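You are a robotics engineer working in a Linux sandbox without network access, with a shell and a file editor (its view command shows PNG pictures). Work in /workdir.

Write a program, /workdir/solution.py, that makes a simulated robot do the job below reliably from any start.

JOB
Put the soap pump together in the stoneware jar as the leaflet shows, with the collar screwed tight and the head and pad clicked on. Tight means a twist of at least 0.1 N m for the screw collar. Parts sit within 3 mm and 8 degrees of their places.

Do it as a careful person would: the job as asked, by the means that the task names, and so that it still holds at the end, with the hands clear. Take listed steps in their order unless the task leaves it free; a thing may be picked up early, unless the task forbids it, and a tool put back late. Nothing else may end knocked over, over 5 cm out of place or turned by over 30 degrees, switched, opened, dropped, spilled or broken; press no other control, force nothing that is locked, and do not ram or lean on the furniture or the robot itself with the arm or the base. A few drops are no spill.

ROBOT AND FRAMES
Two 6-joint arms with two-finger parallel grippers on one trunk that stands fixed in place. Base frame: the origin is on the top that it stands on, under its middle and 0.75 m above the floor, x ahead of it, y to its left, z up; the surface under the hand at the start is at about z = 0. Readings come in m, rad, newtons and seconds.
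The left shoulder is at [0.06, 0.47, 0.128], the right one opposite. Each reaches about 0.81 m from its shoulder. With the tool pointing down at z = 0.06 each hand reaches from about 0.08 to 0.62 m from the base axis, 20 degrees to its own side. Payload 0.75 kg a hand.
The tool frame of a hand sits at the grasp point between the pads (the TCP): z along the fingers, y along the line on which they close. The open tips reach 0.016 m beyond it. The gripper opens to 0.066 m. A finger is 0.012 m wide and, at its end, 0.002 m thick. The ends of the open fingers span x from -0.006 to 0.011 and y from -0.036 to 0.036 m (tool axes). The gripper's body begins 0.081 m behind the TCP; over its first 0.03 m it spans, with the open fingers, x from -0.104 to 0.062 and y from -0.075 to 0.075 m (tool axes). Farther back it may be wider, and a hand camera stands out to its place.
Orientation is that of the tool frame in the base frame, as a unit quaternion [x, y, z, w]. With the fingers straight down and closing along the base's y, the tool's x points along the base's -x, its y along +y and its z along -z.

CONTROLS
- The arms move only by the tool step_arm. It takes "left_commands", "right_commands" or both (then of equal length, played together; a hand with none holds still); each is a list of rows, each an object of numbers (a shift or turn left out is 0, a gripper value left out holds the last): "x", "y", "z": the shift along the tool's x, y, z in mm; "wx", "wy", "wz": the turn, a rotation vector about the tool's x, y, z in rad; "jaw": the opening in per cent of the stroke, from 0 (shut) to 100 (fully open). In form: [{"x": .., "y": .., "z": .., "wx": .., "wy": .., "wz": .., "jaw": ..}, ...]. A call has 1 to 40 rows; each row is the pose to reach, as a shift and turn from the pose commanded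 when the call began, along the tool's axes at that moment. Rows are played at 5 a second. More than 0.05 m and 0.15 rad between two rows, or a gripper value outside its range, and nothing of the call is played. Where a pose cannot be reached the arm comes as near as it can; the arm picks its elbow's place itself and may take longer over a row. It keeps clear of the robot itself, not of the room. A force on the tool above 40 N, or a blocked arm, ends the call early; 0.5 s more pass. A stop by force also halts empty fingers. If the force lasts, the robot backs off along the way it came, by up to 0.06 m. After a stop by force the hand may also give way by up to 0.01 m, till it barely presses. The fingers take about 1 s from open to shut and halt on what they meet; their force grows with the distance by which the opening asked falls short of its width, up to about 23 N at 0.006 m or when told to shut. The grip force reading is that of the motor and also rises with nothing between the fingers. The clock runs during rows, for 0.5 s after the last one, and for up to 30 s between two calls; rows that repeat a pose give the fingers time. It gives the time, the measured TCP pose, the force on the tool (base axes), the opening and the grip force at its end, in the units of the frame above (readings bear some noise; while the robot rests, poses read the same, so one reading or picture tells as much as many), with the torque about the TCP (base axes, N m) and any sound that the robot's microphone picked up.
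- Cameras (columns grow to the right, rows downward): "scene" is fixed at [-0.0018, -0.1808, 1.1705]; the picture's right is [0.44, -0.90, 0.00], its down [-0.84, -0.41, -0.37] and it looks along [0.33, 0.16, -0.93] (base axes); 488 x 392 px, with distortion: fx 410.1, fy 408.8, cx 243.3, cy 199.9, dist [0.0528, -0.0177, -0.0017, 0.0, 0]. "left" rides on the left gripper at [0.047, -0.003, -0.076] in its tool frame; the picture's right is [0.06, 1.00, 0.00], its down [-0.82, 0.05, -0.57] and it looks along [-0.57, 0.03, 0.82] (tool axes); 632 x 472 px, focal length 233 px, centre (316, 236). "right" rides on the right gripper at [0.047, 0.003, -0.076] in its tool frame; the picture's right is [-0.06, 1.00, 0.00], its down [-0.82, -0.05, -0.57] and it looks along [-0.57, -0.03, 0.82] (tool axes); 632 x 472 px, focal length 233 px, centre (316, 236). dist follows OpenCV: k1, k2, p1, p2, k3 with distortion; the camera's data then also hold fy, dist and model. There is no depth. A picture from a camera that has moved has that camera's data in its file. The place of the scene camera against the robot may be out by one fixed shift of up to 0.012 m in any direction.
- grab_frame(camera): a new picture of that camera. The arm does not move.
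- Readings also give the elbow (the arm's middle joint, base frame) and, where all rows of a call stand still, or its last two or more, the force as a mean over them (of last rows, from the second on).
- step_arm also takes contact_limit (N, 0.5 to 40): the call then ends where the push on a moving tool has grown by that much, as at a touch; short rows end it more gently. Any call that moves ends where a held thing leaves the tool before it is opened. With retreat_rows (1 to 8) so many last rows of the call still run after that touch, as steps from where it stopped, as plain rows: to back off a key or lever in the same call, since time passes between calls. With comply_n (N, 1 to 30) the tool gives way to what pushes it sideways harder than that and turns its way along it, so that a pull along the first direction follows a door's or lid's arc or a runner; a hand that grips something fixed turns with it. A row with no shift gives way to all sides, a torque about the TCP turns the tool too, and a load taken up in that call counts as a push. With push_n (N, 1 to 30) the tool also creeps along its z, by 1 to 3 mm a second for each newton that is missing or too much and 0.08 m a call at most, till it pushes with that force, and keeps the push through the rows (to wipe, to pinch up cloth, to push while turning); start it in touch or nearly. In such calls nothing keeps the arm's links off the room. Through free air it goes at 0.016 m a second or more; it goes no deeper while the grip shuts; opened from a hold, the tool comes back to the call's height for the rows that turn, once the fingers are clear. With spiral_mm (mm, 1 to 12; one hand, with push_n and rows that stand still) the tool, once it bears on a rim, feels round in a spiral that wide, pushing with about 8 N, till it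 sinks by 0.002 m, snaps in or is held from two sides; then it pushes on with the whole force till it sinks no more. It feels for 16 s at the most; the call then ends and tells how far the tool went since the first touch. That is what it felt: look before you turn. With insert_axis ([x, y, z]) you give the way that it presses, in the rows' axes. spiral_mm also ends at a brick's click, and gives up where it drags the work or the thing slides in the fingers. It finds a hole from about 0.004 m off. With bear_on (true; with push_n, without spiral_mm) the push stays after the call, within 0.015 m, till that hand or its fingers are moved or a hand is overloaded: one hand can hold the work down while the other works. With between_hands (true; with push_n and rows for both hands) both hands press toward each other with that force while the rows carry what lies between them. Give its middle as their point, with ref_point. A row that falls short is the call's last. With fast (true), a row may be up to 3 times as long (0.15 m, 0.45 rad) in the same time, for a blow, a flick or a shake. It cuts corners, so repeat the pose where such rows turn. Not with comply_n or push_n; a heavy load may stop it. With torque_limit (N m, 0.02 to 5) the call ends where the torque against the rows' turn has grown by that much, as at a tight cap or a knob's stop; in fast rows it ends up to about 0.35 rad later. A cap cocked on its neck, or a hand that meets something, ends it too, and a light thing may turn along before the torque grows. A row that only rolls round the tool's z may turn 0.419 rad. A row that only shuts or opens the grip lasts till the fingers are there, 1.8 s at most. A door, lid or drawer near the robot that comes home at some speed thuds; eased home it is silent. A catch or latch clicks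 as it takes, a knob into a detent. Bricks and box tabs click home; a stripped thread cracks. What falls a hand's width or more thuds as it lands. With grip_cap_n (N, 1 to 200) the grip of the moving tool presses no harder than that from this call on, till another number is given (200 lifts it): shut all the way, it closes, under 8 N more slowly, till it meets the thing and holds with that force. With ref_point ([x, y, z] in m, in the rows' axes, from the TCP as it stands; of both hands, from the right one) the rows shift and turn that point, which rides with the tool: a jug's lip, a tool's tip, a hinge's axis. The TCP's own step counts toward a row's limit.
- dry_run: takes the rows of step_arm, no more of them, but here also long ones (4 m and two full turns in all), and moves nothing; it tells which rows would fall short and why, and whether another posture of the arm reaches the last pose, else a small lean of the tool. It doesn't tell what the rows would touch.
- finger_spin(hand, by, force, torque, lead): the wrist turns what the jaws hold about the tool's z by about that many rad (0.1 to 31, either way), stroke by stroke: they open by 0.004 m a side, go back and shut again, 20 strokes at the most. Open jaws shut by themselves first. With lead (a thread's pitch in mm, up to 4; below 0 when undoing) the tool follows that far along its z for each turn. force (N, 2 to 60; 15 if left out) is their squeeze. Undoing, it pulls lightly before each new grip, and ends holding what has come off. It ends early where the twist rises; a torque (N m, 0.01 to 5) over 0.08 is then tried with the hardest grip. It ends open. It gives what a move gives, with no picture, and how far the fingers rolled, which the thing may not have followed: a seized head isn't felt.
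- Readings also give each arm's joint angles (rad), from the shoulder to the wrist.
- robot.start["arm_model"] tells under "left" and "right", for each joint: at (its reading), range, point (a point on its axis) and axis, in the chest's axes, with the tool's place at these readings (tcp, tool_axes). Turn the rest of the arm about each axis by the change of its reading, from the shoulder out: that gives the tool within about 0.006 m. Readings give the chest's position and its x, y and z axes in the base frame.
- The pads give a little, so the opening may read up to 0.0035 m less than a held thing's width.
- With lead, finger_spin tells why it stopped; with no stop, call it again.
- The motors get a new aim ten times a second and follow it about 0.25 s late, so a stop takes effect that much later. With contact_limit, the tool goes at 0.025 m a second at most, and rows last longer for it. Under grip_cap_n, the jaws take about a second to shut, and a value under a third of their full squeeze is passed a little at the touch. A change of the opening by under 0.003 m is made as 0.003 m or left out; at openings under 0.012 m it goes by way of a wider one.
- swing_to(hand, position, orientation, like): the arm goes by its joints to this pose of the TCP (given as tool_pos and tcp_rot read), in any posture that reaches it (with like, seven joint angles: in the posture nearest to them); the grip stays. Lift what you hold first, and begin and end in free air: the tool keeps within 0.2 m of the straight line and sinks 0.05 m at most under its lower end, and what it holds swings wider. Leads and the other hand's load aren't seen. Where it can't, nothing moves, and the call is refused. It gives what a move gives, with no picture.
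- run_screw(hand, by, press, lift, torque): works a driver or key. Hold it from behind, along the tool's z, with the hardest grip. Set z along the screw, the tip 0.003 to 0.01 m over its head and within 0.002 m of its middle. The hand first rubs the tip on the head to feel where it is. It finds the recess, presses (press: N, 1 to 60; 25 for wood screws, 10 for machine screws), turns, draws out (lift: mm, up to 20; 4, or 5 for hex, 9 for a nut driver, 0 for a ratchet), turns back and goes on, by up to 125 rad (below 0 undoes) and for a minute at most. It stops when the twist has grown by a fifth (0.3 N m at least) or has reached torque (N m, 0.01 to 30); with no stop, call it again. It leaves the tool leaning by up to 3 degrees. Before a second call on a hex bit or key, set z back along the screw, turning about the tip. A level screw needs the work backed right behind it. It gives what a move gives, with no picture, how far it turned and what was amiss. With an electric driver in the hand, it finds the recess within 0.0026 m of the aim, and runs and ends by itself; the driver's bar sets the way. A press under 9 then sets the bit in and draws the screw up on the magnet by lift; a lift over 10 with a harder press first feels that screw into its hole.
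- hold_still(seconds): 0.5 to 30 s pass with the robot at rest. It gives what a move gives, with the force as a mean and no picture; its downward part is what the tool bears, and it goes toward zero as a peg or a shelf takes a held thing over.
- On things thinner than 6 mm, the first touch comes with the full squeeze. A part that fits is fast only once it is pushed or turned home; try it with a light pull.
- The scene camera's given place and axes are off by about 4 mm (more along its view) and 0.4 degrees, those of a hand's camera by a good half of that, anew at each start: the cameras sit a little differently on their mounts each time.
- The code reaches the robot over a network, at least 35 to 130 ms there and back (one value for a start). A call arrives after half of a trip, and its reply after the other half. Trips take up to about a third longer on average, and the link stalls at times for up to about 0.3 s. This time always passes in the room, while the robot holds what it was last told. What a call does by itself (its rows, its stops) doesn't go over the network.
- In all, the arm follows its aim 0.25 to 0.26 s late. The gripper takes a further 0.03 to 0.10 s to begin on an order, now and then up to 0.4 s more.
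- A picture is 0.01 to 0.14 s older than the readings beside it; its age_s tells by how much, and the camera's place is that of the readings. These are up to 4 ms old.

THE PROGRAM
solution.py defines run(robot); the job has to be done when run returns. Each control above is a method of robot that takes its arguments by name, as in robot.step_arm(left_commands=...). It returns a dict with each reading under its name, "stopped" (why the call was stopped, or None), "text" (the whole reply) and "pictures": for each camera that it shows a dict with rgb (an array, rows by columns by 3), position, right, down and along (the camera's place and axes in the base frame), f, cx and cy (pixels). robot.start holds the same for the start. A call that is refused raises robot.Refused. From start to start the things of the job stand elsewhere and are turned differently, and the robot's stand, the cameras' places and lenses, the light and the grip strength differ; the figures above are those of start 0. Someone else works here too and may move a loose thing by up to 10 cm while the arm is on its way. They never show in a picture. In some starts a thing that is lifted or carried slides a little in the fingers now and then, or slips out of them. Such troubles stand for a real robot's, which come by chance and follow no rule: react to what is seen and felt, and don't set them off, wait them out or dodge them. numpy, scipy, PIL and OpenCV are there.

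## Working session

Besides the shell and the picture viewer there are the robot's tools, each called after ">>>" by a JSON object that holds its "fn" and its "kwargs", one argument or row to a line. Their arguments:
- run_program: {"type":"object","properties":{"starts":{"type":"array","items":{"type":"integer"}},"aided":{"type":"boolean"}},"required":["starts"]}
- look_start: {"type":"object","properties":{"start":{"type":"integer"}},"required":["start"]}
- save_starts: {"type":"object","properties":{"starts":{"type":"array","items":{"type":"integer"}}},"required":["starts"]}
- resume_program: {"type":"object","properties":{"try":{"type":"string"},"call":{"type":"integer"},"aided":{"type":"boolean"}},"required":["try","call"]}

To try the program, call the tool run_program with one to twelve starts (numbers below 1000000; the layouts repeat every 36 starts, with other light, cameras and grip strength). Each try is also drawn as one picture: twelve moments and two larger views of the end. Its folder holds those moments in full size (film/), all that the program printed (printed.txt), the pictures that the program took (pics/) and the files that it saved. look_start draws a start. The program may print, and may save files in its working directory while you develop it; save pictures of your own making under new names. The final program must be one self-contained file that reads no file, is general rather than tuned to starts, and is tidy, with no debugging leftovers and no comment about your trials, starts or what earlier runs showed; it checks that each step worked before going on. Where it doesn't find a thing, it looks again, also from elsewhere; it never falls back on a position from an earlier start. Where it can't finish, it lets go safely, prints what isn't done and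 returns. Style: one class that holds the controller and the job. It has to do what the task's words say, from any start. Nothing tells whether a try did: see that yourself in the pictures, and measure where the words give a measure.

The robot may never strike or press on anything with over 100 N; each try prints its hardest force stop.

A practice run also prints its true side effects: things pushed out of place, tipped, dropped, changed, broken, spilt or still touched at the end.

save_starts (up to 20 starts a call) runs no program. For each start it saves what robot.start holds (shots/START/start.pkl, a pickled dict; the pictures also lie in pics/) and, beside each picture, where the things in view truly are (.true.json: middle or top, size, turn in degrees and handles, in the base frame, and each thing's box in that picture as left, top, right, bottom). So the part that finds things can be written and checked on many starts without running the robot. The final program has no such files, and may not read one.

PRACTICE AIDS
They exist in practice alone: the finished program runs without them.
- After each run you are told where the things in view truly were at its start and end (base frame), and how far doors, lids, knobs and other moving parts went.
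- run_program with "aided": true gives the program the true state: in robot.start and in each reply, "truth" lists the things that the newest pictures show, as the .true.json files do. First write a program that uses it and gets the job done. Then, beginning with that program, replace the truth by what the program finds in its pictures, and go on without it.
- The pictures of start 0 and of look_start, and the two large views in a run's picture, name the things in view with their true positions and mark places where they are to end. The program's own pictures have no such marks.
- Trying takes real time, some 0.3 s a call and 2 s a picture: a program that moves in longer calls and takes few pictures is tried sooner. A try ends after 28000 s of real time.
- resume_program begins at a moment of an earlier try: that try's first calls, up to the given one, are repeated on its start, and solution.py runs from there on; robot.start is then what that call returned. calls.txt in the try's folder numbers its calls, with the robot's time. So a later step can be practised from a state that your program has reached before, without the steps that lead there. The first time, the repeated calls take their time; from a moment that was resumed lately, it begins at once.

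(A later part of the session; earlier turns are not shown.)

```bash
cd /workdir; sed -n 280,328p src/job.py; cat src/dev.py; cat tools/ed.py; cat tools/build.py
```

```text
        self.send(self.spaced([self.q - self.lag.mean(0)]) + [self.q - self.lag.mean(0)])

    # ------------------------------------------------------------ pressing, screwing and turning

    def upright_tool(self, part, point, turn=0):
        """The handiest upright tool pose with its TCP at a point that can also turn so far.

        The fingers keep clear of a tab or spout, and close along the slope of a part that sits askew."""
        yaws = angles(15)
        if part.keyed or tilt(part.T) > .05:
            across = heading(part.T) if part.keyed else np.arctan2(part.T[0, 2], -part.T[1, 2])
            yaws = (across + np.c_[[0, np.pi]] + np.r_[-.3, 0, .3] * (tilt(part.T) < .15)).ravel()
        tools = np.array([[pose(point + UP * height) @ turned(yaw) @ TOOL_DOWN for yaw in yaws] for height in (.02, 0)])
        costs = self.reach_costs(tools) + .1 * self.random.random(len(yaws)) * (part.pressed > 0)
        costs[np.abs(np.nan_to_num(self.joints_for(tools[1]))[:, 5] + turn) > self.limits[5, 1] - .1] = np.inf
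        if np.isinf(costs.min()):
            raise RuntimeError('the %s is out of reach' % part.name)
        return tools[1, costs.argmin()]

    def bearing_down(self, start, force):
        """Aim at which the hand bears down with about a force, where it has got to on the vertical through joint angles start."""
        tool = self.chain(start).tool
        q = self.joints_for(raised(tool, (self.tool - tool)[2, 3]), start)
        jacobian = self.chain(q).jacobian
        way = np.clip(np.linalg.solve(jacobian, -np.eye(6)[2]), -1, 1)
        return q - self.lag.mean(0) - way * (self.lag[1] - self.lag[0]) / 2 - jacobian[2] * force / JOINT_STIFFNESS

    def press(self, part):
        """Press the part home with the finger tips, or in their grip, harder and harder until it clicks or sits."""
        opening, height = part.press
        gripped = not part.force
        tool = self.upright_tool(part, apply(part.T, UP * height)) @ pose(-TIP)
        seat = self.over_jar(part.seat + height)[2, 3] + (1.8 - 3 * part.pressed) * MM
        self.come_over(tool, opening)
        if gripped:
            self.take_on_axis(part, tool)
        else:
            self.move(raised(tool, part.height - height + 2.5 * MM), MM)
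            self.follow(self.line_to(tool), free=False)
        start = self.joints_for(tool, self.q)
        for force in np.arange(3, 40, 3.5):
            aim = self.bearing_down(start, force)
            going = self.send(list(np.linspace(self.aim, aim, 4)[1:]) + [aim] * 2)
            home = self.clicks > part.clicks if part.snaps else self.push > 12 and apply(self.tool, TIP)[2] < seat
            if home or not going or self.push > (part.force or 12) + 2 * min(part.pressed, 2):
                break
        part.T, part.pressed = raised(part.T, min((self.tool - tool)[2, 3], 0)), part.pressed + 1
        if gripped:
            self.relax()
"""Development harness: wraps the job class with logging, picture crops and checkpoints."""
import pickle,time,os,sys,traceback,json
from job import *
import job as J
from devlib import crop,sheet,NAMES
np.set_printoptions(precision=1,suppress=True,linewidth=200)
LOG=open('log.txt','w') if os.getcwd().count('/runs/') else sys.stdout
def P(*a): print(*a,file=LOG,flush=True)
class Rec:
    def __init__(s,robot,n=0): s.r=robot; s.start=robot.start; s.Refused=robot.Refused; s.n=n; s.truth={}; s.tt(robot.start); s.t=0; s.spent={}
    def tt(s,r):
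        for t in r.get('truth') or []: s.truth[t['name']]=t
    def __getattr__(s,k):
        def f(**a):
            s.n+=1; t0=time.time(); r=getattr(s.r,k)(**a); s.spent[k]=s.spent.get(k,0)+time.time()-t0; s.tt(r); s.t=r.get('time',s.t)
            L=[l for l in r['text'].split('\n') if l and not l.startswith(('time','left_','right_','chest','left joints','right joints','stops so far'))]
            if k!='grab_frame' and (L or r.get('stopped')): P('     [%d %s]'%(s.n,k),[l[:130] for l in L])
            return r
        return f
def deg(a): return np.round(np.degrees(a)).astype(int)
class Dev(Job):
    ims=[]; verbose=False
    def __init__(s,robot): super().__init__(Rec(robot))
    def rel(s,T): return (T[:3,3]-s.jar.T[:3,3])*1e3
    def tru(s,p):
        t=s.robot.truth.get(NAMES[p.name]); j=s.robot.truth.get('stoneware jar')
        if not t: return ''
        return 'TRUE c%s foot %.0f tilt %s yaw %s'%((np.array(t['centre'][:2])-(j['centre'][:2] if j else 0))*1e3,t['foot_top_z'][0]*1e3-7,t['tilt'],t['yaw'])
    def pic(s,v,things,c,half,text): s.ims.append(crop(v,things,c,half,260,text,s.built()+[s.board]))
    def calibrate(s,v):
        super().calibrate(v)
        if (v.support<.4 or v.surprise>25) and s.white is not None: P('     cal %.2f %.0f'%(v.support,v.surprise))
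    def locate(s,p,*a,**k):
        n=s.looks; t=time.time(); super().locate(p,*a,**k); P('  located',p.name,s.rel(p.T),'tilt',deg(tilt(p.T)),'looks +%d %.0fs'%(s.looks-n,time.time()-t),s.tru(p))
    def search(s,p):
        g=super().search(p); P('     search',p.name,' '.join('%d+%d=%d'%(f.edges*100,f.contrast*100,f.score*100) for f in g[:4])); return g
    def match(s,*a,**k):
        s.last=super().match(*a,**k); return s.last
    def confirm(s,p,v):
        T=p.T; ok=super().confirm(p,v); P('  confirm',p.name,ok,(apply(p.T,p.middle)-apply(T,p.middle))*1e3,'tilt',deg(tilt(p.T)),'%.2f+%.2f'%(s.last.edges,s.last.contrast))
        s.pic(v,[p],apply(p.T,p.middle),max(.03,p.height*.7),p.name+' hover'); return ok
    def plan_grasp(s,p):
        h,r=super().plan_grasp(p); P('  plan',p.name,'lean',deg(np.pi-tilt(h))*int(np.sign(h[2,0]+1e-9)),'slant',deg(np.pi-tilt(p.T@h)),'STAGE' if r is not None else ''); return h,r
    def blocked(s,t,p):
        r=super().blocked(t,p)
        if t.ndim==2 and r: P('  hidden at hover')
        return r
    def grasp(s,p,h):
        try: super().grasp(p,h)
        finally: P('  grasp gap %.1f'%(s.opening*1e3),offset(p.grip,inv(h))[:3]*1e3 if p.grip is not None else '','call',s.robot.n)
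    def fit_held(s,v):
        p=s.held; g=p.grip; super().fit_held(v); f=fit(variant(p,v.tool@p.grip),[v],[1e-6]*6,s.built(),(2,),2)
        P('  in hand',offset(p.grip,g)[:3]*1e3,deg(offset(p.grip,g)[3:]),'%.2f'%f.score); s.v=v
    def lead_in(s,p,*a):
        b=s.base_of(p); P('  mouth',(s.mouth_of(p)-s.jar.T[:3,3])*1e3,'%.2f'%getattr(b,'score',0),'call',s.robot.n)
        s.pic(s.v,[variant(p,s.v.tool@p.grip),b],s.mouth_of(p)+UP*.01,.045,p.name+' over'); s.trace=[]
        try: return super().lead_in(p,*a)
        finally: P('  led',' '.join(s.trace)); s.trace=None
    trace=None
    def follow(s,path,free=True):
        super().follow(path,free)
        if s.trace is not None:
            d=((s.tool@s.held.grip)[:3,3]-s.mouth_of(s.held))*1e3; g=((s.chain(path[-1]).tool@s.held.grip)[:3,3]-s.mouth_of(s.held))*1e3
            s.trace.append('(%.1f %.1f)'%tuple(d[:2]) if free else '%.0f/%.0f'%(-d[2],-g[2]))
    def twist_at(s,aim):
        v,s.verbose=s.verbose,False; r=super().twist_at(aim); s.verbose=v; s.tw.append('%d/%d'%(r*100,s.push)); return r
    tw=[]
    def shove(s,p,f,lead):
        s.shoving=p
        try: return super().shove(p,f,lead)
        finally: s.shoving=None
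    shoving=None
    def stroke(s,q,free):
        z=s.tool[2,3]; s.tw.clear(); off=(s.tool-s.jar.T)[:2,3]*1e3; r=super().stroke(q,free); t=' '.join(s.tw); s.tw.clear(); j=c=None
        if s.robot.truth: s.robot.grab_frame(camera='scene'); j=s.robot.truth['stoneware jar']; c=s.tru(s.parts['collar'])
        P('     stroke',off,t,'| sank %.1f free %.2f'%((z-s.tool[2,3])*1e3,np.median(free)),j and (j['centre'][:2],j['yaw']),c); return r
    def find_mount(s,views):
        m=super().find_mount(views); P('  mount',offset(m,MOUNT)[:3]*1e3); return m
    def check_jar(s,v):
        T=s.jar.T
        try: return super().check_jar(v)
        finally:
            if s.jar.T is not T: P('!! jar shifted',(s.jar.T-T)[:3,3]*1e3,'true',s.robot.truth.get('stoneware jar',{}).get('centre'),s.jar.T[:2,3].round(4))
    def fell_off(s,p):
        r=super().fell_off(p); P('!! not seen; fell off:',r); return r
    goal=None
    def read_label(s,v):
        r=super().read_label(v); P('     label',deg(r.bearing),'%.2f'%r.score); return r
    def bore_profile(s,v):
        r=super().bore_profile(v); P('     bore',np.round(r*100).astype(int),'' if s.bore is None else '%.2f'%np.abs(r-s.bore).max()); return r
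    def recover(s,p):
        P('!! TROUBLE call',s.robot.n,traceback.format_exc().strip().split('\n')[-1],'<',[l.split()[-1] for l in traceback.format_exc().split('\n') if l.startswith('  File') and 'dev.py' not in l][1:],s.tru(p)); s.save('trouble%d'%s.robot.n)
        try: return super().recover(p)
        except Exception: P('!! in recover',traceback.format_exc().strip().split('\n')[-1]); raise
    def send(s,aims):
        r=super().send(aims)
        if s.shoving: s.trace.append('%.0f@%.0fN'%(s.depth_of(s.shoving)*1e3,s.push))
        elif s.verbose=='press': s.pr.append('%.1f@%.0f'%((apply(s.tool,TIP)-s.jar.T[:3,3])[2]*1e3,s.push))
        if s.robot.t>2000: raise KeyboardInterrupt('time')
        return r
    def loud(s,name,p):
        P('  '+name,p.name,'call',s.robot.n); s.verbose=name; s.pr=[]
        try: return getattr(super(),name)(p)
        finally:
            s.verbose=False
            if s.pr: P('     ',' '.join(s.pr))
    def press(s,p): return s.loud('press',p)
    def straighten(s,p): return s.loud('straighten',p)
    def screw(s,p): return s.loud('screw',p)
    def turn_to_front(s,p): return s.loud('turn_to_front',p)
    def inspect(s,p):
        r=super().inspect(p); v=s.views[-1]
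        if p.T is not None and not p.sunk:
            m=super().match(p,p.T,s.views[-2:],0,0,(2,),False)
            P('  inspect',p.name,r,s.rel(p.T),'tilt',deg(tilt(p.T)),'yaw',deg(heading(p.T)) if p.keyed else '','%.2f+%.2f n%d'%(m.edges,m.contrast,m.seen),s.tru(p))
        else: P('  inspect',p.name,r,s.tru(p))
        s.pic(v,[p] if p.T is not None else [],apply(s.over_jar(p.seat),UP*p.height) if p.name not in('tube','ball','spring') else s.mouth_of(p),.022 if p.name in('tube','ball','spring') else .035,p.name+' set'); return r
    def find_front(s):
        r=super().find_front(); P('  front',deg(s.front),'TRUE',s.robot.truth.get('stoneware jar',{}).get('yaw')); s.save('front'); return r
    def assemble(s,p):
        P('>>',p.name,'call',s.robot.n,'t=%.0f'%s.robot.t,'real %.0f'%(time.time()-s.t0)); r=super().assemble(p); s.save(p.name)
        if os.path.exists('/workdir/EXP') and os.getcwd().endswith('start'+open('/workdir/EXP').read().strip()) and p.name not in s.exps:
            s.exps.append(p.name); P('EXP',p.name)
            if p.name in('barrel','guide','sleeve'): s.press(p); s.inspect(p)
            if p.name=='piston':
                t=s.upright_tool(p,apply(p.T,UP*.056))@pose(-TIP); w=t[:3,1]
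                s.come_over(pose(-w*.015)@t,0); s.move(pose(-w*.015)@t); s.move(pose(w*.012)@t); s.withdraw(s.tool); P('  knocked',s.tru(p)); super().assemble(p)
        return r
    exps=[]
    def begin(s):
        super().begin(); s.save('begin')
    def save(s,name):
        d={k:v for k,v in s.__dict__.items() if k not in('robot','views','v','last')}
        d['views']=[Record(**{k:x for k,x in vars(v).items() if k not in('image','glitter')}) for v in s.views]
        d['parts']={n:{k:x for k,x in vars(p).items() if k not in('holds','fouls','shape','outline')} for n,p in s.parts.items()}; d['held']=s.held and s.held.name
        pickle.dump((s.robot.n,d,s.robot.truth),open(f'ck_{name}.pkl','wb')); P('== ck',name,s.robot.n)
    def done(s):
        for i in range(0,len(s.ims),24): sheet(s.ims[i:i+24],'sheet%d.png'%(i//24),6)
def restore(path,robot=None,cls=Dev):
    n,d,t=pickle.load(open(path,'rb')); s=object.__new__(cls); s.__dict__.update(d); s.t0=time.time()
    if robot: s.robot=Rec(robot,n); s.robot.truth.update(t)
    else: s.robot=Record(truth=t,n=n)
    s.parts={r[0]:make_part(*r) for r in STEPS}
    for n,p in s.parts.items():
        for k in('T','grip','since','on_jar','pressed','turns','tries','clicks','tight','luck'):
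            if k in d['parts'][n]: setattr(p,k,d['parts'][n][k])
    s.front_seen=d.get('front_seen',s.front is not None); s.front=np.pi if s.front is None else s.front
    s.held=s.parts.get(d['held']); s.bore=d.get('bore'); s.clicks=d.get('clicks',0)
    for v in s.views: v.load=getattr(v,'load',[])
    for v in s.views: v.image=cv2.GaussianBlur(np.sqrt(v.rgb.astype(np.float32)+4)*16,(0,0),.7); v.glitter=glitter_of(v.image)
    return s
def go(robot,ck=None,only=None,again=None):
    s=restore(ck,robot) if ck else Dev(robot); s.t0=time.time()
    try:
        if not ck and only is None: s.run()
        else:
            if not ck: s.begin()
            for n in only: s.assemble(s.parts[n])
        P('FINAL',' | '.join('%s %s'%(p.name,s.tru(p)[5:]) for p in s.parts.values()),'jar',s.robot.truth.get('stoneware jar',{}).get('yaw'))
    except BaseException: P(traceback.format_exc()[-600:]); s.save('fail')
    finally: P('end call',s.robot.n,'real %.0f cpu %.0f'%(time.time()-s.t0,time.process_time()),{k:round(v) for k,v in s.robot.spent.items()}); s.done()
def sub(path,a,b,cnt=1):
    t=open(path).read(); assert a in t,(path,a); open(path,'w').write(t.replace(a,b,cnt))
def cut(path,start,end,new):
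    t=open(path).read(); i=t.index(start); j=t.index(end,i) if end else len(t); open(path,'w').write(t[:i]+new+t[j:])
G,Pp,A,F,J,D=['/workdir/src/%s.py'%n for n in('geom','parts','arm','find','job','dev')]
"""Concatenate src/*.py into one solution file: python tools/build.py [out]"""
import sys,re
S='/workdir/src/'
def after(n): return open(S+n+'.py').read().split('#--\n',1)[1].rstrip('\n')+'\n'
t=open(S+'geom.py').read().rstrip('\n')+'\n\n\n'+after('parts')
t+='\n\n# ---------------------------------------------------------------- the controller\n\nclass PumpBuilder:\n    """Calibrates the left arm by its hand camera, finds the parts and builds them into the jar one by one."""\n\n'
t+=after('arm')+'\n'+after('find')+'\n'+after('job')+'\n\ndef run(robot):\n    PumpBuilder(robot).run()\n'
out=sys.argv[1] if len(sys.argv)>1 else '/workdir/solution.py'
open(out,'w').write(t); compile(t,out,'exec'); print(out,t.count('\n'),'lines')
```

```bash
cd /workdir; cat src/geom.py; ls runs/046_start23 | head -40; cat tools/srch.py
```

```text
"""Put the soap pump together in the stoneware jar, using the left arm and its hand camera."""
import re
from contextlib import suppress
from types import SimpleNamespace as Record

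import cv2
import numpy as np
from scipy.spatial import ConvexHull
from scipy.spatial.transform import Rotation

MM = 1e-3
UP = np.array([0., 0., 1.])


# ---------------------------------------------------------------- poses (4 x 4 matrices)

def pose(shift=(0, 0, 0), turn=(0, 0, 0)):
    """Pose from a shift and a rotation vector."""
    T = np.eye(4)
    T[:3, :3] = cv2.Rodrigues(np.array(turn, float))[0]
    T[:3, 3] = shift
    return T


def apply(T, points):
    moved = np.atleast_2d(points) @ np.swapaxes(T[..., :3, :3], -1, -2) + T[..., None, :3, 3]
    return moved[..., 0, :] if np.ndim(points) == 1 else moved


def offset(A, B):
    """Shift and rotation vector that lead from pose B to pose A."""
    turn = A[..., :3, :3] @ np.swapaxes(B[..., :3, :3], -1, -2)
    sine = (turn - np.swapaxes(turn, -1, -2))[..., (2, 0, 1), (1, 2, 0)]
    angle = np.arctan2(np.linalg.norm(sine, axis=-1), np.trace(turn, axis1=-2, axis2=-1) - 1)
    return np.concatenate([A[..., :3, 3] - B[..., :3, 3], unit(sine) * angle[..., None]], -1)


def nudged(T, step):
    """The pose shifted by step[:3] and turned about its own origin by step[3:]."""
    out = pose(T[:3, 3] + step[:3], step[3:])
    out[:3, :3] = out[:3, :3] @ T[:3, :3]
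    return out


def raised(T, height):
    return pose(UP * height) @ T


def turned(angle, about=2):
    return pose(turn=np.eye(3)[about] * angle)


def unit(v):
    return v / np.maximum(np.linalg.norm(v, axis=-1, keepdims=True), 1e-12)


inv = np.linalg.inv


# ---------------------------------------------------------------- shapes (given in mm)

def lathe(profile, shift=(0, 0, 0), turn=(0, 0, 0)):
    """Solid of revolution; the (radius, height) profile goes up the outer wall first."""
    return Record(kind='lathe', profile=np.array(profile, float) * MM, T=pose(np.array(shift) * MM, turn))


def sphere(radius, shift):
    return Record(kind='sphere', radius=radius * MM, T=pose(np.array(shift) * MM))


def hull(corners, lines=()):
    corners = np.array(corners, float) * MM
    planes = np.unique(ConvexHull(corners).equations.round(9), axis=0)
    return Record(kind='hull', corners=corners, planes=planes, lines=np.array(lines, float) * MM, T=np.eye(4))


def block(x, y, z):
    corners = [(a, b, c) for a in x for b in y for c in z]
    lines = [(corners[i], corners[i | bit]) for i in range(8) for bit in (1, 2, 4) if not i & bit]
    return hull(corners, lines)


def piece_edges(piece, eye, step):
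    """Points and tangents on the creases and on the outline of a piece seen from the eye."""
    found = []

    def line(a, b):
        count = int(np.clip(np.linalg.norm(b - a) / step, 1, 80))
        found.append((a + (b - a) * (np.arange(count)[:, None] + .5) / count, np.tile(unit(b - a), (count, 1))))

    def circle(centre, radius, u, v):
        count = int(np.clip(2 * np.pi * radius / step, 12, 120))
        angle = np.arange(count)[:, None] * 2 * np.pi / count
        cos, sin = np.cos(angle), np.sin(angle)
        found.append((centre + radius * (u * cos + v * sin), v * cos - u * sin))

    if piece.kind == 'hull':
        for a, b in piece.lines:
            line(a, b)
    elif piece.kind == 'sphere':
        share = min(piece.radius ** 2 / (eye @ eye), 1)
        u = unit(np.cross(eye, (.3, .5, .8)))
        circle(eye * share, piece.radius * np.sqrt(1 - share), u, np.cross(unit(eye), u))
    else:
        for radius, height in np.unique(piece.profile, axis=0):
            if radius:
                circle(UP * height, radius, *np.eye(3)[:2])
        bearing, distance = np.arctan2(eye[1], eye[0]), np.hypot(eye[0], eye[1])
        for (r1, z1), (r2, z2) in zip(piece.profile[:-1], piece.profile[1:]):
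            if z2 > z1 and abs(reach := r1 + (r2 - r1) / (z2 - z1) * (eye[2] - z1)) < distance:
                for angle in bearing + np.arccos(reach / distance) * np.array([1, -1]):
                    out = np.array([np.cos(angle), np.sin(angle), 0])
                    line(r1 * out + z1 * UP, r2 * out + z2 * UP)
    if not found:
        return np.zeros((0, 3)), np.zeros((0, 3))
    return tuple(np.concatenate(column) for column in zip(*found))


def piece_hits(piece, eye, rays):
    """Distance along each unit ray from the eye to the piece, infinite where it misses."""
    with np.errstate(all='ignore'):
        if piece.kind == 'hull':
            slope = rays @ piece.planes[:, :3].T
            cut = -(piece.planes[:, :3] @ eye + piece.planes[:, 3]) / slope
            enter, leave = np.where(slope < 0, cut, -np.inf).max(1), np.where(slope > 0, cut, np.inf).min(1)
            return np.where((enter < leave) & (enter > 0), enter, np.inf)
        along = rays @ eye
        if piece.kind == 'sphere':
            return np.nan_to_num(-along - np.sqrt(along ** 2 - eye @ eye + piece.radius ** 2), nan=np.inf)
        out = np.full(len(rays), np.inf)
        near = eye @ eye - along ** 2 < (piece.profile ** 2).sum(1).max()
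        if near.any():
            (r1, z1), (dr, dz) = piece.profile[:-1].T, np.diff(piece.profile, axis=0).T
            dx, dy, up = rays[near].T[:, :, None]
            a, b = r1 * dz + (eye[2] - z1) * dr, up * dr
            root = dz * np.sqrt((a * dx - b * eye[0]) ** 2 + (a * dy - b * eye[1]) ** 2
                                - (dz * (eye[0] * dy - eye[1] * dx)) ** 2)
            half = dz ** 2 * (eye[0] * dx + eye[1] * dy) - a * b
            cut = (np.array([root, -root]) - half) / (dz ** 2 * (dx * dx + dy * dy) - b * b)
            r, z = np.hypot(eye[0] + cut * dx, eye[1] + cut * dy) - r1, eye[2] + cut * up - z1
            share = (r * dr + z * dz) / (dr * dr + dz * dz)
            on_wall = (cut > 0) & (share >= 0) & (share <= 1) & (np.abs(r * dz - z * dr) < 1e-9)
            out[near] = np.where(on_wall, cut, np.inf).min((0, 2))
        return out


def hits(things, eye, rays):
    """Distance along each ray to the nearest of the things."""
    out = np.full(len(rays), np.inf)
    for thing in things:
        for piece in thing.shape:
            T = thing.T @ piece.T
            out = np.minimum(out, piece_hits(piece, (eye - T[:3, 3]) @ T[:3, :3], rays @ T[:3, :3]))
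    return out


def gap_to(things, points):
    """Rough signed distance from each point to the things, with their hollows filled."""
    out = np.full(points.shape[:-1], np.inf)
    for thing in things:
        for piece in thing.shape:
            T = thing.T @ piece.T
            local = (points - T[:3, 3]) @ T[:3, :3]
            if piece.kind == 'hull':
                out = np.minimum(out, (local @ piece.planes[:, :3].T + piece.planes[:, 3]).max(-1))
            elif piece.kind == 'sphere':
                out = np.minimum(out, np.linalg.norm(local, axis=-1) - piece.radius)
            else:
                radius, height = np.hypot(local[..., 0], local[..., 1]), local[..., 2]
                for (r1, z1), (r2, z2) in zip(piece.profile[:-1], piece.profile[1:]):
                    if z2 > z1:
                        side = (radius - np.interp(height, (z1, z2), (r1, r2))) * (z2 - z1) / np.hypot(r2 - r1, z2 - z1)
                        out = np.minimum(out, np.maximum(side, np.maximum(z1 - height, height - z2)))
    return out


def finger_shape(opening, margin=0.):
    """The two wedge fingers in the tool frame, for an opening in metres."""
    front, back, front_root, back_root = np.array([[9, 0, 15.5], [-1.3, -.1, 15.4], [18, 19.06, -28.5], [-17.8, 4.54, -28.5]])
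    wedge = [(x, y, 15.5 + margin) for x in (-1.3 - margin, 9 + margin) for y in (-margin, .3 + margin)]
    wedge += [(x, y, -74.5) for x in (-35 - margin, 27.4 + margin) for y in (9.2 - margin, 39 + margin)]
    slide = [(x, y, z) for x in (-31, 32) for y in (9, 70) for z in (-74.5, -49.5)]
    lines = np.array([(front, back), (front, front_root), (back, back_root)])
    half, pieces = np.array([0, opening / 2 / MM, 0]), []
    for side in ((1, 1, 1), (1, -1, 1)):
        pieces += [hull((wedge + half) * side, (lines + half) * side), hull((slide + half) * side)]
    return pieces


# ---------------------------------------------------------------- pictures and edge fitting

def make_view(picture):
    """A picture with its camera pose; the square root evens out the noise of dark and bright."""
    rgb, f, cx, cy = (picture[key] for key in ('rgb', 'f', 'cx', 'cy'))
    if 'dist' in picture:
        given, square = (np.array([[f, 0, cx], [0, fy, cy], [0, 0, 1]]) for fy in (picture['fy'], f))
        rgb = cv2.undistort(rgb, given, np.array(picture['dist'], float), None, square)
    T = pose(picture['position'])
    u, _, v = np.linalg.svd(np.c_[picture['right'], picture['down'], picture['along']])
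    T[:3, :3] = u @ v
    image = cv2.GaussianBlur(np.sqrt(rgb.astype(np.float32) + 4) * 16, (0, 0), .7)
    return Record(rgb=rgb, image=image, glitter=glitter_of(image), T=T, f=f, centre=np.array([cx, cy]) - .5, hand=[], load=[], covered=None)


def glitter_of(image):
    """Strength of small spots and corners, which straight edges lack."""
    return np.sqrt(np.maximum(cv2.cornerMinEigenVal(image.mean(-1), 5), 0))


def project(view, points):
    local = (points - view.T[:3, 3]) @ view.T[:3, :3]
    return local[..., :2] / np.maximum(local[..., 2:], 1e-3) * view.f + view.centre


def rays_through(view, pixels):
    flat = (pixels - view.centre) / view.f
    return unit(np.concatenate([flat, np.ones_like(flat[..., :1])], -1) @ view.T[:3, :3].T)


def in_frame(view, pixels, border=3):
    return (pixels > border).all(-1) & (pixels < np.array(view.rgb.shape[1::-1]) - border - 1).all(-1)


def sample(image, pixels):
    pixels = pixels.astype(np.float32)
    return cv2.remap(image, pixels[..., 0], pixels[..., 1], cv2.INTER_LINEAR, borderMode=cv2.BORDER_REPLICATE)


def visible_edges(view, thing, others=(), spacing=3):
    """The thing's edge points that the view shows, with pixel normals and their pull in space."""
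    eye, found = view.T[:3, 3], []
    for piece in thing.shape:
        T = thing.T @ piece.T
        local = (eye - T[:3, 3]) @ T[:3, :3]
        points, tangents = piece_edges(piece, local, spacing * max(np.linalg.norm(local), .05) / view.f)
        found.append((apply(T, points), tangents @ T[:3, :3].T))
    points, tangents = (np.concatenate(column) for column in zip(*found))
    total = len(points)
    keep = in_frame(view, project(view, points))
    points, tangents = points[keep], tangents[keep]
    distance = np.linalg.norm(points - eye, axis=1)
    keep = hits([thing, *others], eye, (points - eye) / distance[:, None]) > distance - .6 * MM
    points, tangents = points[keep], tangents[keep]
    pixels = project(view, points)
    along = unit(project(view, points + tangents * 1e-5) - pixels)
    normals = np.c_[-along[:, 1], along[:, 0]]
    local = (points - eye) @ view.T[:3, :3]
    pull = np.c_[normals, -(normals * local[:, :2]).sum(1) / local[:, 2]] * (view.f / local[:, 2:])
    return Record(points=points, pixels=pixels, normals=normals, pull=pull @ view.T[:3, :3].T, total=total)


def edge_peaks(view, edges, reach):
    """Offsets and weights of the picture's edges that cross each edge normal within reach pixels."""
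    steps = np.arange(-reach - .5, reach + .51, .5)
    if not len(edges.pixels):
        return np.zeros((0, len(steps) - 4)), np.zeros((0, len(steps) - 4))
    across = edges.pixels[:, None] + steps[:, None] * edges.normals[:, None]
    along = (edges.normals[:, ::-1] * (1, -1))[:, None]
    profile = sum(sample(view.image, across + side * along) for side in (-1, 0, 1)) / 3
    slope = np.linalg.norm(profile[:, 2:] - profile[:, :-2], axis=2)
    before, here, after = slope[:, :-2], slope[:, 1:-1], slope[:, 2:]
    peak = (here > before) & (here >= after) & (here > 1.5)
    shift = .25 * (before - after) / np.minimum(before - 2 * here + after, -1e-6)
    return steps[2:-2] + np.where(peak, shift, 0), np.where(peak, here ** 2 / (here ** 2 + 36), 0)


def solve_edges(slopes, offsets, weights, prior, expected, blur):
    """Robust step that lays edge points on picture edges; also its information and each point's support."""
    step = np.zeros(slopes.shape[1])
    for _ in range(40):
        near = weights * np.exp(-.5 * ((offsets - (slopes @ step)[:, None]) / blur) ** 2)
        support = near.sum(1)
        trust = support / (support + .08) / max(blur, 1) ** 2
        target = (near * offsets).sum(1) / np.maximum(support, 1e-12)
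        information = (slopes.T * trust) @ slopes
        before, step = step, np.linalg.solve(information + prior, slopes.T @ (trust * target) + prior @ expected)
        if blur <= .7 and np.abs(slopes @ (step - before)).max(initial=0) < .01:
            break
        blur = max(.7, blur * .8)
    return step, information, np.minimum(support, 1)


def fit(thing, views, spread, others=(), reaches=(8, 4, 2), spacing=3, floor=None):
    """Move the thing onto its edges in the views, held to where it is by the spread (6 x 6 or 6 sigmas).

    With floor, which gives the height of points over their support, the thing is also made to rest on that.
    Sets its score, the mean support of its edge points, and how many of them were in sight."""
    held, start = inv(spread if np.ndim(spread) == 2 else np.diag(np.square(spread))), thing.T
    for reach in reaches:
        rows, prior, expected = [], held, offset(start, thing.T)
        for view in views:
            edges = visible_edges(view, thing, [*others, *view.hand], spacing)
            slopes = np.c_[edges.pull, np.cross(edges.points - thing.T[:3, 3], edges.pull)]
            rows.append((slopes, *edge_peaks(view, edges, reach)))
        if floor:
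            points = apply(thing.T, thing.outline)
            heights = floor(points) / (.15 * MM)
            slope = np.r_[UP, np.cross(points[heights.argmin()] - thing.T[:3, 3], UP)] / (.15 * MM)
            prior = held + np.outer(slope, slope)
            expected = np.linalg.solve(prior, held @ expected - slope * heights.min())
        step, information, support = solve_edges(*map(np.concatenate, zip(*rows)), prior, expected, reach / 2)
        thing.T = nudged(thing.T, step)
    thing.score, thing.seen = support.sum() / (len(support) + 5), len(support)
    return thing


def outline(shape):
    """Points spread over the creases and walls of a shape."""
    eyes = np.array([(1, 0, 0), (0, 1, 0), (.7, .7, 0), (.7, -.7, 0), (0, 0, 1)])
    points = np.vstack([apply(piece.T, piece_edges(piece, eye, 6 * MM)[0]) for piece in shape for eye in eyes])
    return np.unique(points.round(4), axis=0)


def best_of(things):
    return max(things, key=lambda thing: thing.score)


def preferred(first, others, margin):
    """The first thing, unless one of the others scores better by a margin."""
    return best_of([first, *(other for other in others if other.score > first.score + margin)])


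def peaks(values, count, apart):
    """Indices of the highest local maxima of a map that lie some cells apart."""
    values = values.astype(np.float32)
    top = np.argwhere(values >= cv2.dilate(values, np.ones((2 * apart + 1,) * 2, np.uint8)))
    return [tuple(index) for index in top[np.argsort(-values[tuple(top.T)])[:count]]]


def flat(shift, turn):
    """Spread of a thing that stands flat on its support."""
    return [shift, shift, 1e-5, 1e-5, 1e-5, turn]


def spread_about(frame, sigmas, T):
    """Spread of the pose T of a thing that may shift along, and turn about, the axes of a frame."""
    effect = np.kron(np.eye(2), frame[:3, :3])
    effect[:3, 3:] = np.cross(frame[:3, :3].T, (T - frame)[:3, 3]).T
    return effect * np.square(sigmas) @ effect.T


def variant(thing, T):
    """A copy of the thing at another pose."""
    return Record(**{**vars(thing), 'T': T})


def tilt(T):
    return np.arccos(np.clip(T[..., 2, 2], -1, 1))


def heading(T):
    return np.arctan2(T[..., 1, 0], T[..., 0, 0])


def wrapped(angle):
    return (angle + np.pi) % (2 * np.pi) - np.pi


def angles(step, start=0, stop=360):
    return np.radians(np.arange(start, stop, step))


def circle_points(radius, step=10):
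    return radius * np.c_[np.cos(angles(step)), np.sin(angles(step)), 0 * angles(step)]
calls.txt
ck_begin.pkl
ck_fail.pkl
ck_seal.pkl
ck_trouble119.pkl
ck_trouble161.pkl
ck_trouble226.pkl
ck_trouble295.pkl
ck_trouble330.pkl
ck_trouble70.pkl
film
film.png
log.txt
pics
printed.txt
sheet0.png
solution.py
"""offline search test on stored checkpoints: python tools/srch.py srcdir"""
import sys,glob; sys.path.insert(0,'/workdir/'+sys.argv[1])
from dev import *
import dev; dev.P=lambda *a:None
files=sorted(glob.glob('/workdir/runs/02[5-9]*/ck_begin.pkl')+glob.glob('/workdir/runs/0[3-9]*/ck_begin.pkl'))+['/workdir/runs/031_start48/ck_trouble274.pkl','/workdir/runs/031_start48/ck_trouble335.pkl']
good=bad=0; t0=time.time()
for f in files:
    s=restore(f); out=[]; tr=s.robot.truth; j=tr['stoneware jar']['centre']
    for n in (['collar'] if 'trouble' in f else ['ball','spring','guide','collar','sleeve','head']):
        p=s.parts[n]; keep=p.T; p.T=None
        if NAMES[n] not in tr: continue
        g=s.search(p); p.T=keep; c=np.array(tr[NAMES[n]]['centre'][:2])-j[:2]
        if not g: out.append(n+' none'); bad+=1; continue
        d=np.linalg.norm((apply(g[0].T,p.middle)-s.jar.T[:3,3])[:2]-c)*1e3; ok=d<(12 if n in('head','sleeve') else 8) and g[0].score>(.58 if n=='ball' else .68)
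        good+=ok; bad+=not ok; out.append('%s%s %.0fmm %.2f'%('' if ok else '!!',n,d,g[0].score))
    print(f.split('/')[3],' | '.join(out),flush=True)
print(good,bad,'%.0fs'%(time.time()-t0))
```

```bash
cd /workdir; sed -n 250,282p src/job.py; cat runs/046_start23/log.txt | cut -c1-220 | head -70; grep -h "grasp gap" -B4 runs/04[0-6]*/log.txt | grep -A4 "plan barrel" | grep "grasp gap" | head -40
```

```text
        goal, jams = -MM, 0
        while jams < (4 if part.base == 'piston' else 8):
            goal = min(min(goal + 5 * MM, lead) if goal < lead else goal + 3 * MM, max(goal + MM, self.depth_of(part) + 6.5 * MM))
            self.follow(self.line_to(tool_at(goal, jams), 3 * MM), free=False)
            if goal - self.depth_of(part) > 5.5 * MM and part.force and not part.aside and self.depth_of(part) > MM:
                self.shove(part, lambda depth: tool_at(depth, jams), lead)
            if self.depth_of(part) > lead - 1.5 * MM:
                return
            if goal - self.depth_of(part) > 5.5 * MM:
                if part.press is not None and self.depth_of(part) > (6 if part.base == 'piston' else 14) * MM:
                    return self.relax()
                goal, jams = self.depth_of(part) - 3 * MM, jams + 1
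                self.move(raised(self.tool, 3 * MM))
                self.move(tool_at(goal, jams), .6 * MM, tries=3)
        self.move(tool_at(-.012))
        raise RuntimeError('the %s would not go in' % part.name)

    def depth_of(self, part):
        return (self.mouth_of(part) - (self.tool @ part.grip)[:3, 3])[2]

    def shove(self, part, tool_at, lead):
        """Push the held part gently on through a snug fit, making up for the give of the joints so that it stays in line."""
        for _ in range(25):
            aim = self.aim + self.joints_for(tool_at(self.depth_of(part) + 3.5 * MM), self.q) - self.q
            if np.isnan(aim).any() or not self.send([(self.aim + aim) / 2, aim]) or self.push > 13 or self.depth_of(part) > lead - MM:
                break
        self.relax()

    def relax(self):
        """Stop pushing where the hand is."""
        self.send(self.spaced([self.q - self.lag.mean(0)]) + [self.q - self.lag.mean(0)])

    # ------------------------------------------------------------ pressing, screwing and turning
  mount [ 2.2  0.5 -4.9]
     search seal 71+55=98
  located seal [-114.4  155.5    0.5] tilt 2 looks +0 4s TRUE c[-115.  155.] foot 0 tilt 0 yaw -90.0
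     search barrel 69+46=92 25+28=36
  located barrel [ 54.2 159.9   0.4] tilt 1 looks +0 10s TRUE c[ 55. 160.] foot 0 tilt 0 yaw -90.0
     search tube 64+63=94
  located tube [55.5 99.6  0. ] tilt 1 looks +0 4s TRUE c[ 55. 100.] foot 0 tilt 0 yaw -90.0
     search piston 66+38=83 38+35=47 36+34=42 31+31=41
  located piston [-116.5 -165.2    0.2] tilt 0 looks +0 11s TRUE c[-115. -165.] foot 0 tilt 0 yaw -90.0
     search guide 66+55=93
  located guide [-96.2  85.2   0.8] tilt 5 looks +0 4s TRUE c[-96.  84.] foot 0 tilt 2 yaw -86.0
     search sleeve 78+66=111
  located sleeve [-165.2   -5.4   -2.4] tilt 19 looks +0 6s TRUE c[-171.   -3.] foot -11 tilt 20 yaw -127.0
     search pad 68+67=101
  located pad [-39.5 155.    0.4] tilt 1 looks +0 3s TRUE c[-40. 155.] foot 0 tilt 0 yaw -90.0
     search ball 60+33=76 58+23=69 53+22=64 49+21=58
  located ball [-193.  -141.2   -7. ] tilt 0 looks +0 5s TRUE c[-126.  -72.] foot 0 tilt 0 yaw -123.0
     search spring 58+60=85 50+2=49 40+15=46 33+31=45
  located spring [-171.5 -137.4    2.5] tilt 88 looks +0 14s TRUE c[-184. -139.] foot -11 tilt 90 yaw -85.0
     search collar 70+44=91 32+38=49
  located collar [  79.4 -148.5    0.8] tilt 2 looks +0 5s TRUE c[  80. -148.] foot 0 tilt 0 yaw -142.0
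     search head 60+65=90 44+36=60 37+43=56 39+31=51
  located head [80.7  6.7 13. ] tilt 91 looks +0 37s TRUE c[ 98. -12.] foot -10 tilt 90 yaw -4.0
== ck begin 17
>> seal call 17 t=55 real 173
  plan seal lean 0 slant 2 
  confirm seal True [-0.3 -1.  -0.5] tilt 0 0.64+0.67
  grasp gap 5.3 [1.2 0.  0.4] call 23
  in hand [-2.2 -0.3  0.9] [ 2 -1  4] 0.65
  mouth [ -0.   0. 118.] 0.00 call 26
  led (1.0 0.2) (0.3 -0.6) (0.3 -0.5) (0.2 -0.3) 1/4 2/7 2/8 (0.4 -0.2) (0.2 0.2) (0.4 0.3) 1/4 1/4 1/7 (2.2 -0.6) (1.0 -0.4) (-1.6 0.3) (-1.1 -1.0) 2/2 3/4
  inspect seal True [ -0.2   0.8 117. ] tilt 2 yaw  0.70+0.54 n386 TRUE c[0. 1.] foot 115 tilt 2 yaw -102.0
  press seal call 50
      139.2@1 132.0@2 124.7@4 122.4@6 119.7@11 117.2@13 136.2@-2
  inspect seal True [ -0.2   0.3 111.4] tilt 4 yaw  0.71+0.55 n372 TRUE c[0. 0.] foot 110 tilt 3 yaw -102.0
== ck seal 60
>> barrel call 60 t=168 real 316
  plan barrel lean 0 slant 1 
  confirm barrel True [ 0.8 -0.8 -0.4] tilt 0 0.69+0.66
  grasp gap 33.8 [0.6 0.  2.3] call 69
     [70 step_arm] ['heard: thud', 'stopped in row 12 (left hand): the held thing left the tool; the commanded pose is now the measured one']
!! TROUBLE call 70 RuntimeError: the arm was stopped: stopped in row 12 (left hand): the held thing left the tool; the commanded pose is now the measured one < ['put_on', 'travel', 'follow'] TRUE c[ 58. 140.] foot 36 til
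== ck trouble70 70
     search barrel 
     search barrel 54+46=63 35+25=37 30+28=32 18+45=25
     search barrel 30+39=43 30+36=42 33+24=41 34+31=38
     search barrel 33+40=47 24+52=46 25+40=40 33+18=34
     search barrel 32+38=46 35+29=36 33+19=32 34+6=29
     search barrel 27+43=43 29+32=36 33+10=35 35+18=34
     search barrel 33+32=40 41+10=35 33+9=35 45+5=34
     search barrel 37+23=39 33+18=38 36+25=38 46+6=35
     search barrel 46+37=62 45+11=40 32+20=39 28+19=30
  located barrel [ 64.3 131.3  19.8] tilt 92 looks +8 106s TRUE c[ 57. 140.] foot 36 tilt 0 yaw -96.0
  plan barrel lean 75 slant 26 
  hidden at hover
  confirm barrel False [ 1.4 -0.9  0.7] tilt 93 0.18+-0.02
     search barrel 41+34=44 40+15=35 41+1=30 29+30=25
     search barrel 51+0=40 36+15=37 39+23=31 22+18=26
     search barrel 44+47=61 38+17=41 36+24=29 24+16=27
     search barrel 35+38=48 35+38=48 43+20=41 38+17=41
     search barrel 46+22=45 37+18=41 21+31=32 26+16=31
     search barrel 30+39=45 38+17=41 27+15=33 32+21=30
     search barrel 30+38=45 31+36=44 38+15=43 24+33=38
     search barrel 29+38=43 38+17=41 28+29=35 18+35=33
     search barrel 49+25=58 36+44=53 32+43=49 38+17=41
     search barrel 35+44=52 34+44=51 38+17=41 28+20=36
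     search barrel 30+42=46 38+17=42 30+23=39 39+9=31
     search barrel 42+52=50 31+42=47 38+17=41 30+21=38
!! TROUBLE call 119 RuntimeError: the barrel was not found < ['fetch', 'locate'] TRUE c[ 42. 264.] foot -18 tilt 84 yaw -35.0
== ck trouble119 119
  grasp gap 34.4 [-0.2  0.   0.2] call 56
  grasp gap 34.3 [-0.1  0.  -0.1] call 57
  grasp gap 34.3 [-0.3  0.  -0.3] call 56
  grasp gap 34.3 [0.4 0.  0.7] call 59
  grasp gap 34.2 [-0.2  0.  -0. ] call 67
  grasp gap 34.3 [ 0.3  0.  -1.2] call 70
  grasp gap 34.3 [-0.7  0.   0. ] call 73
  grasp gap 34.4 [0.5 0.  0.3] call 73
  grasp gap 34.8 [ 1.1  0.  -1.1] call 67
  grasp gap 34.4 [-0.4  0.  -0.4] call 92
  grasp gap 34.3 [ 0.4  0.  -0.2] call 72
  grasp gap 34.5 [-0.2  0.   0.3] call 84
  grasp gap 34.3 [ 0.7  0.  -0.1] call 76
  grasp gap 34.5 [ 0.2  0.  -0.7] call 52
  grasp gap 34.7 [-0.4  0.  -0.2] call 58
  grasp gap 33.8 [0.6 0.  2.3] call 69
  grasp gap 34.1 [-0.6  0.  -1. ] call 56
  grasp gap 34.2 [ 0.3  0.  -0.7] call 58
```

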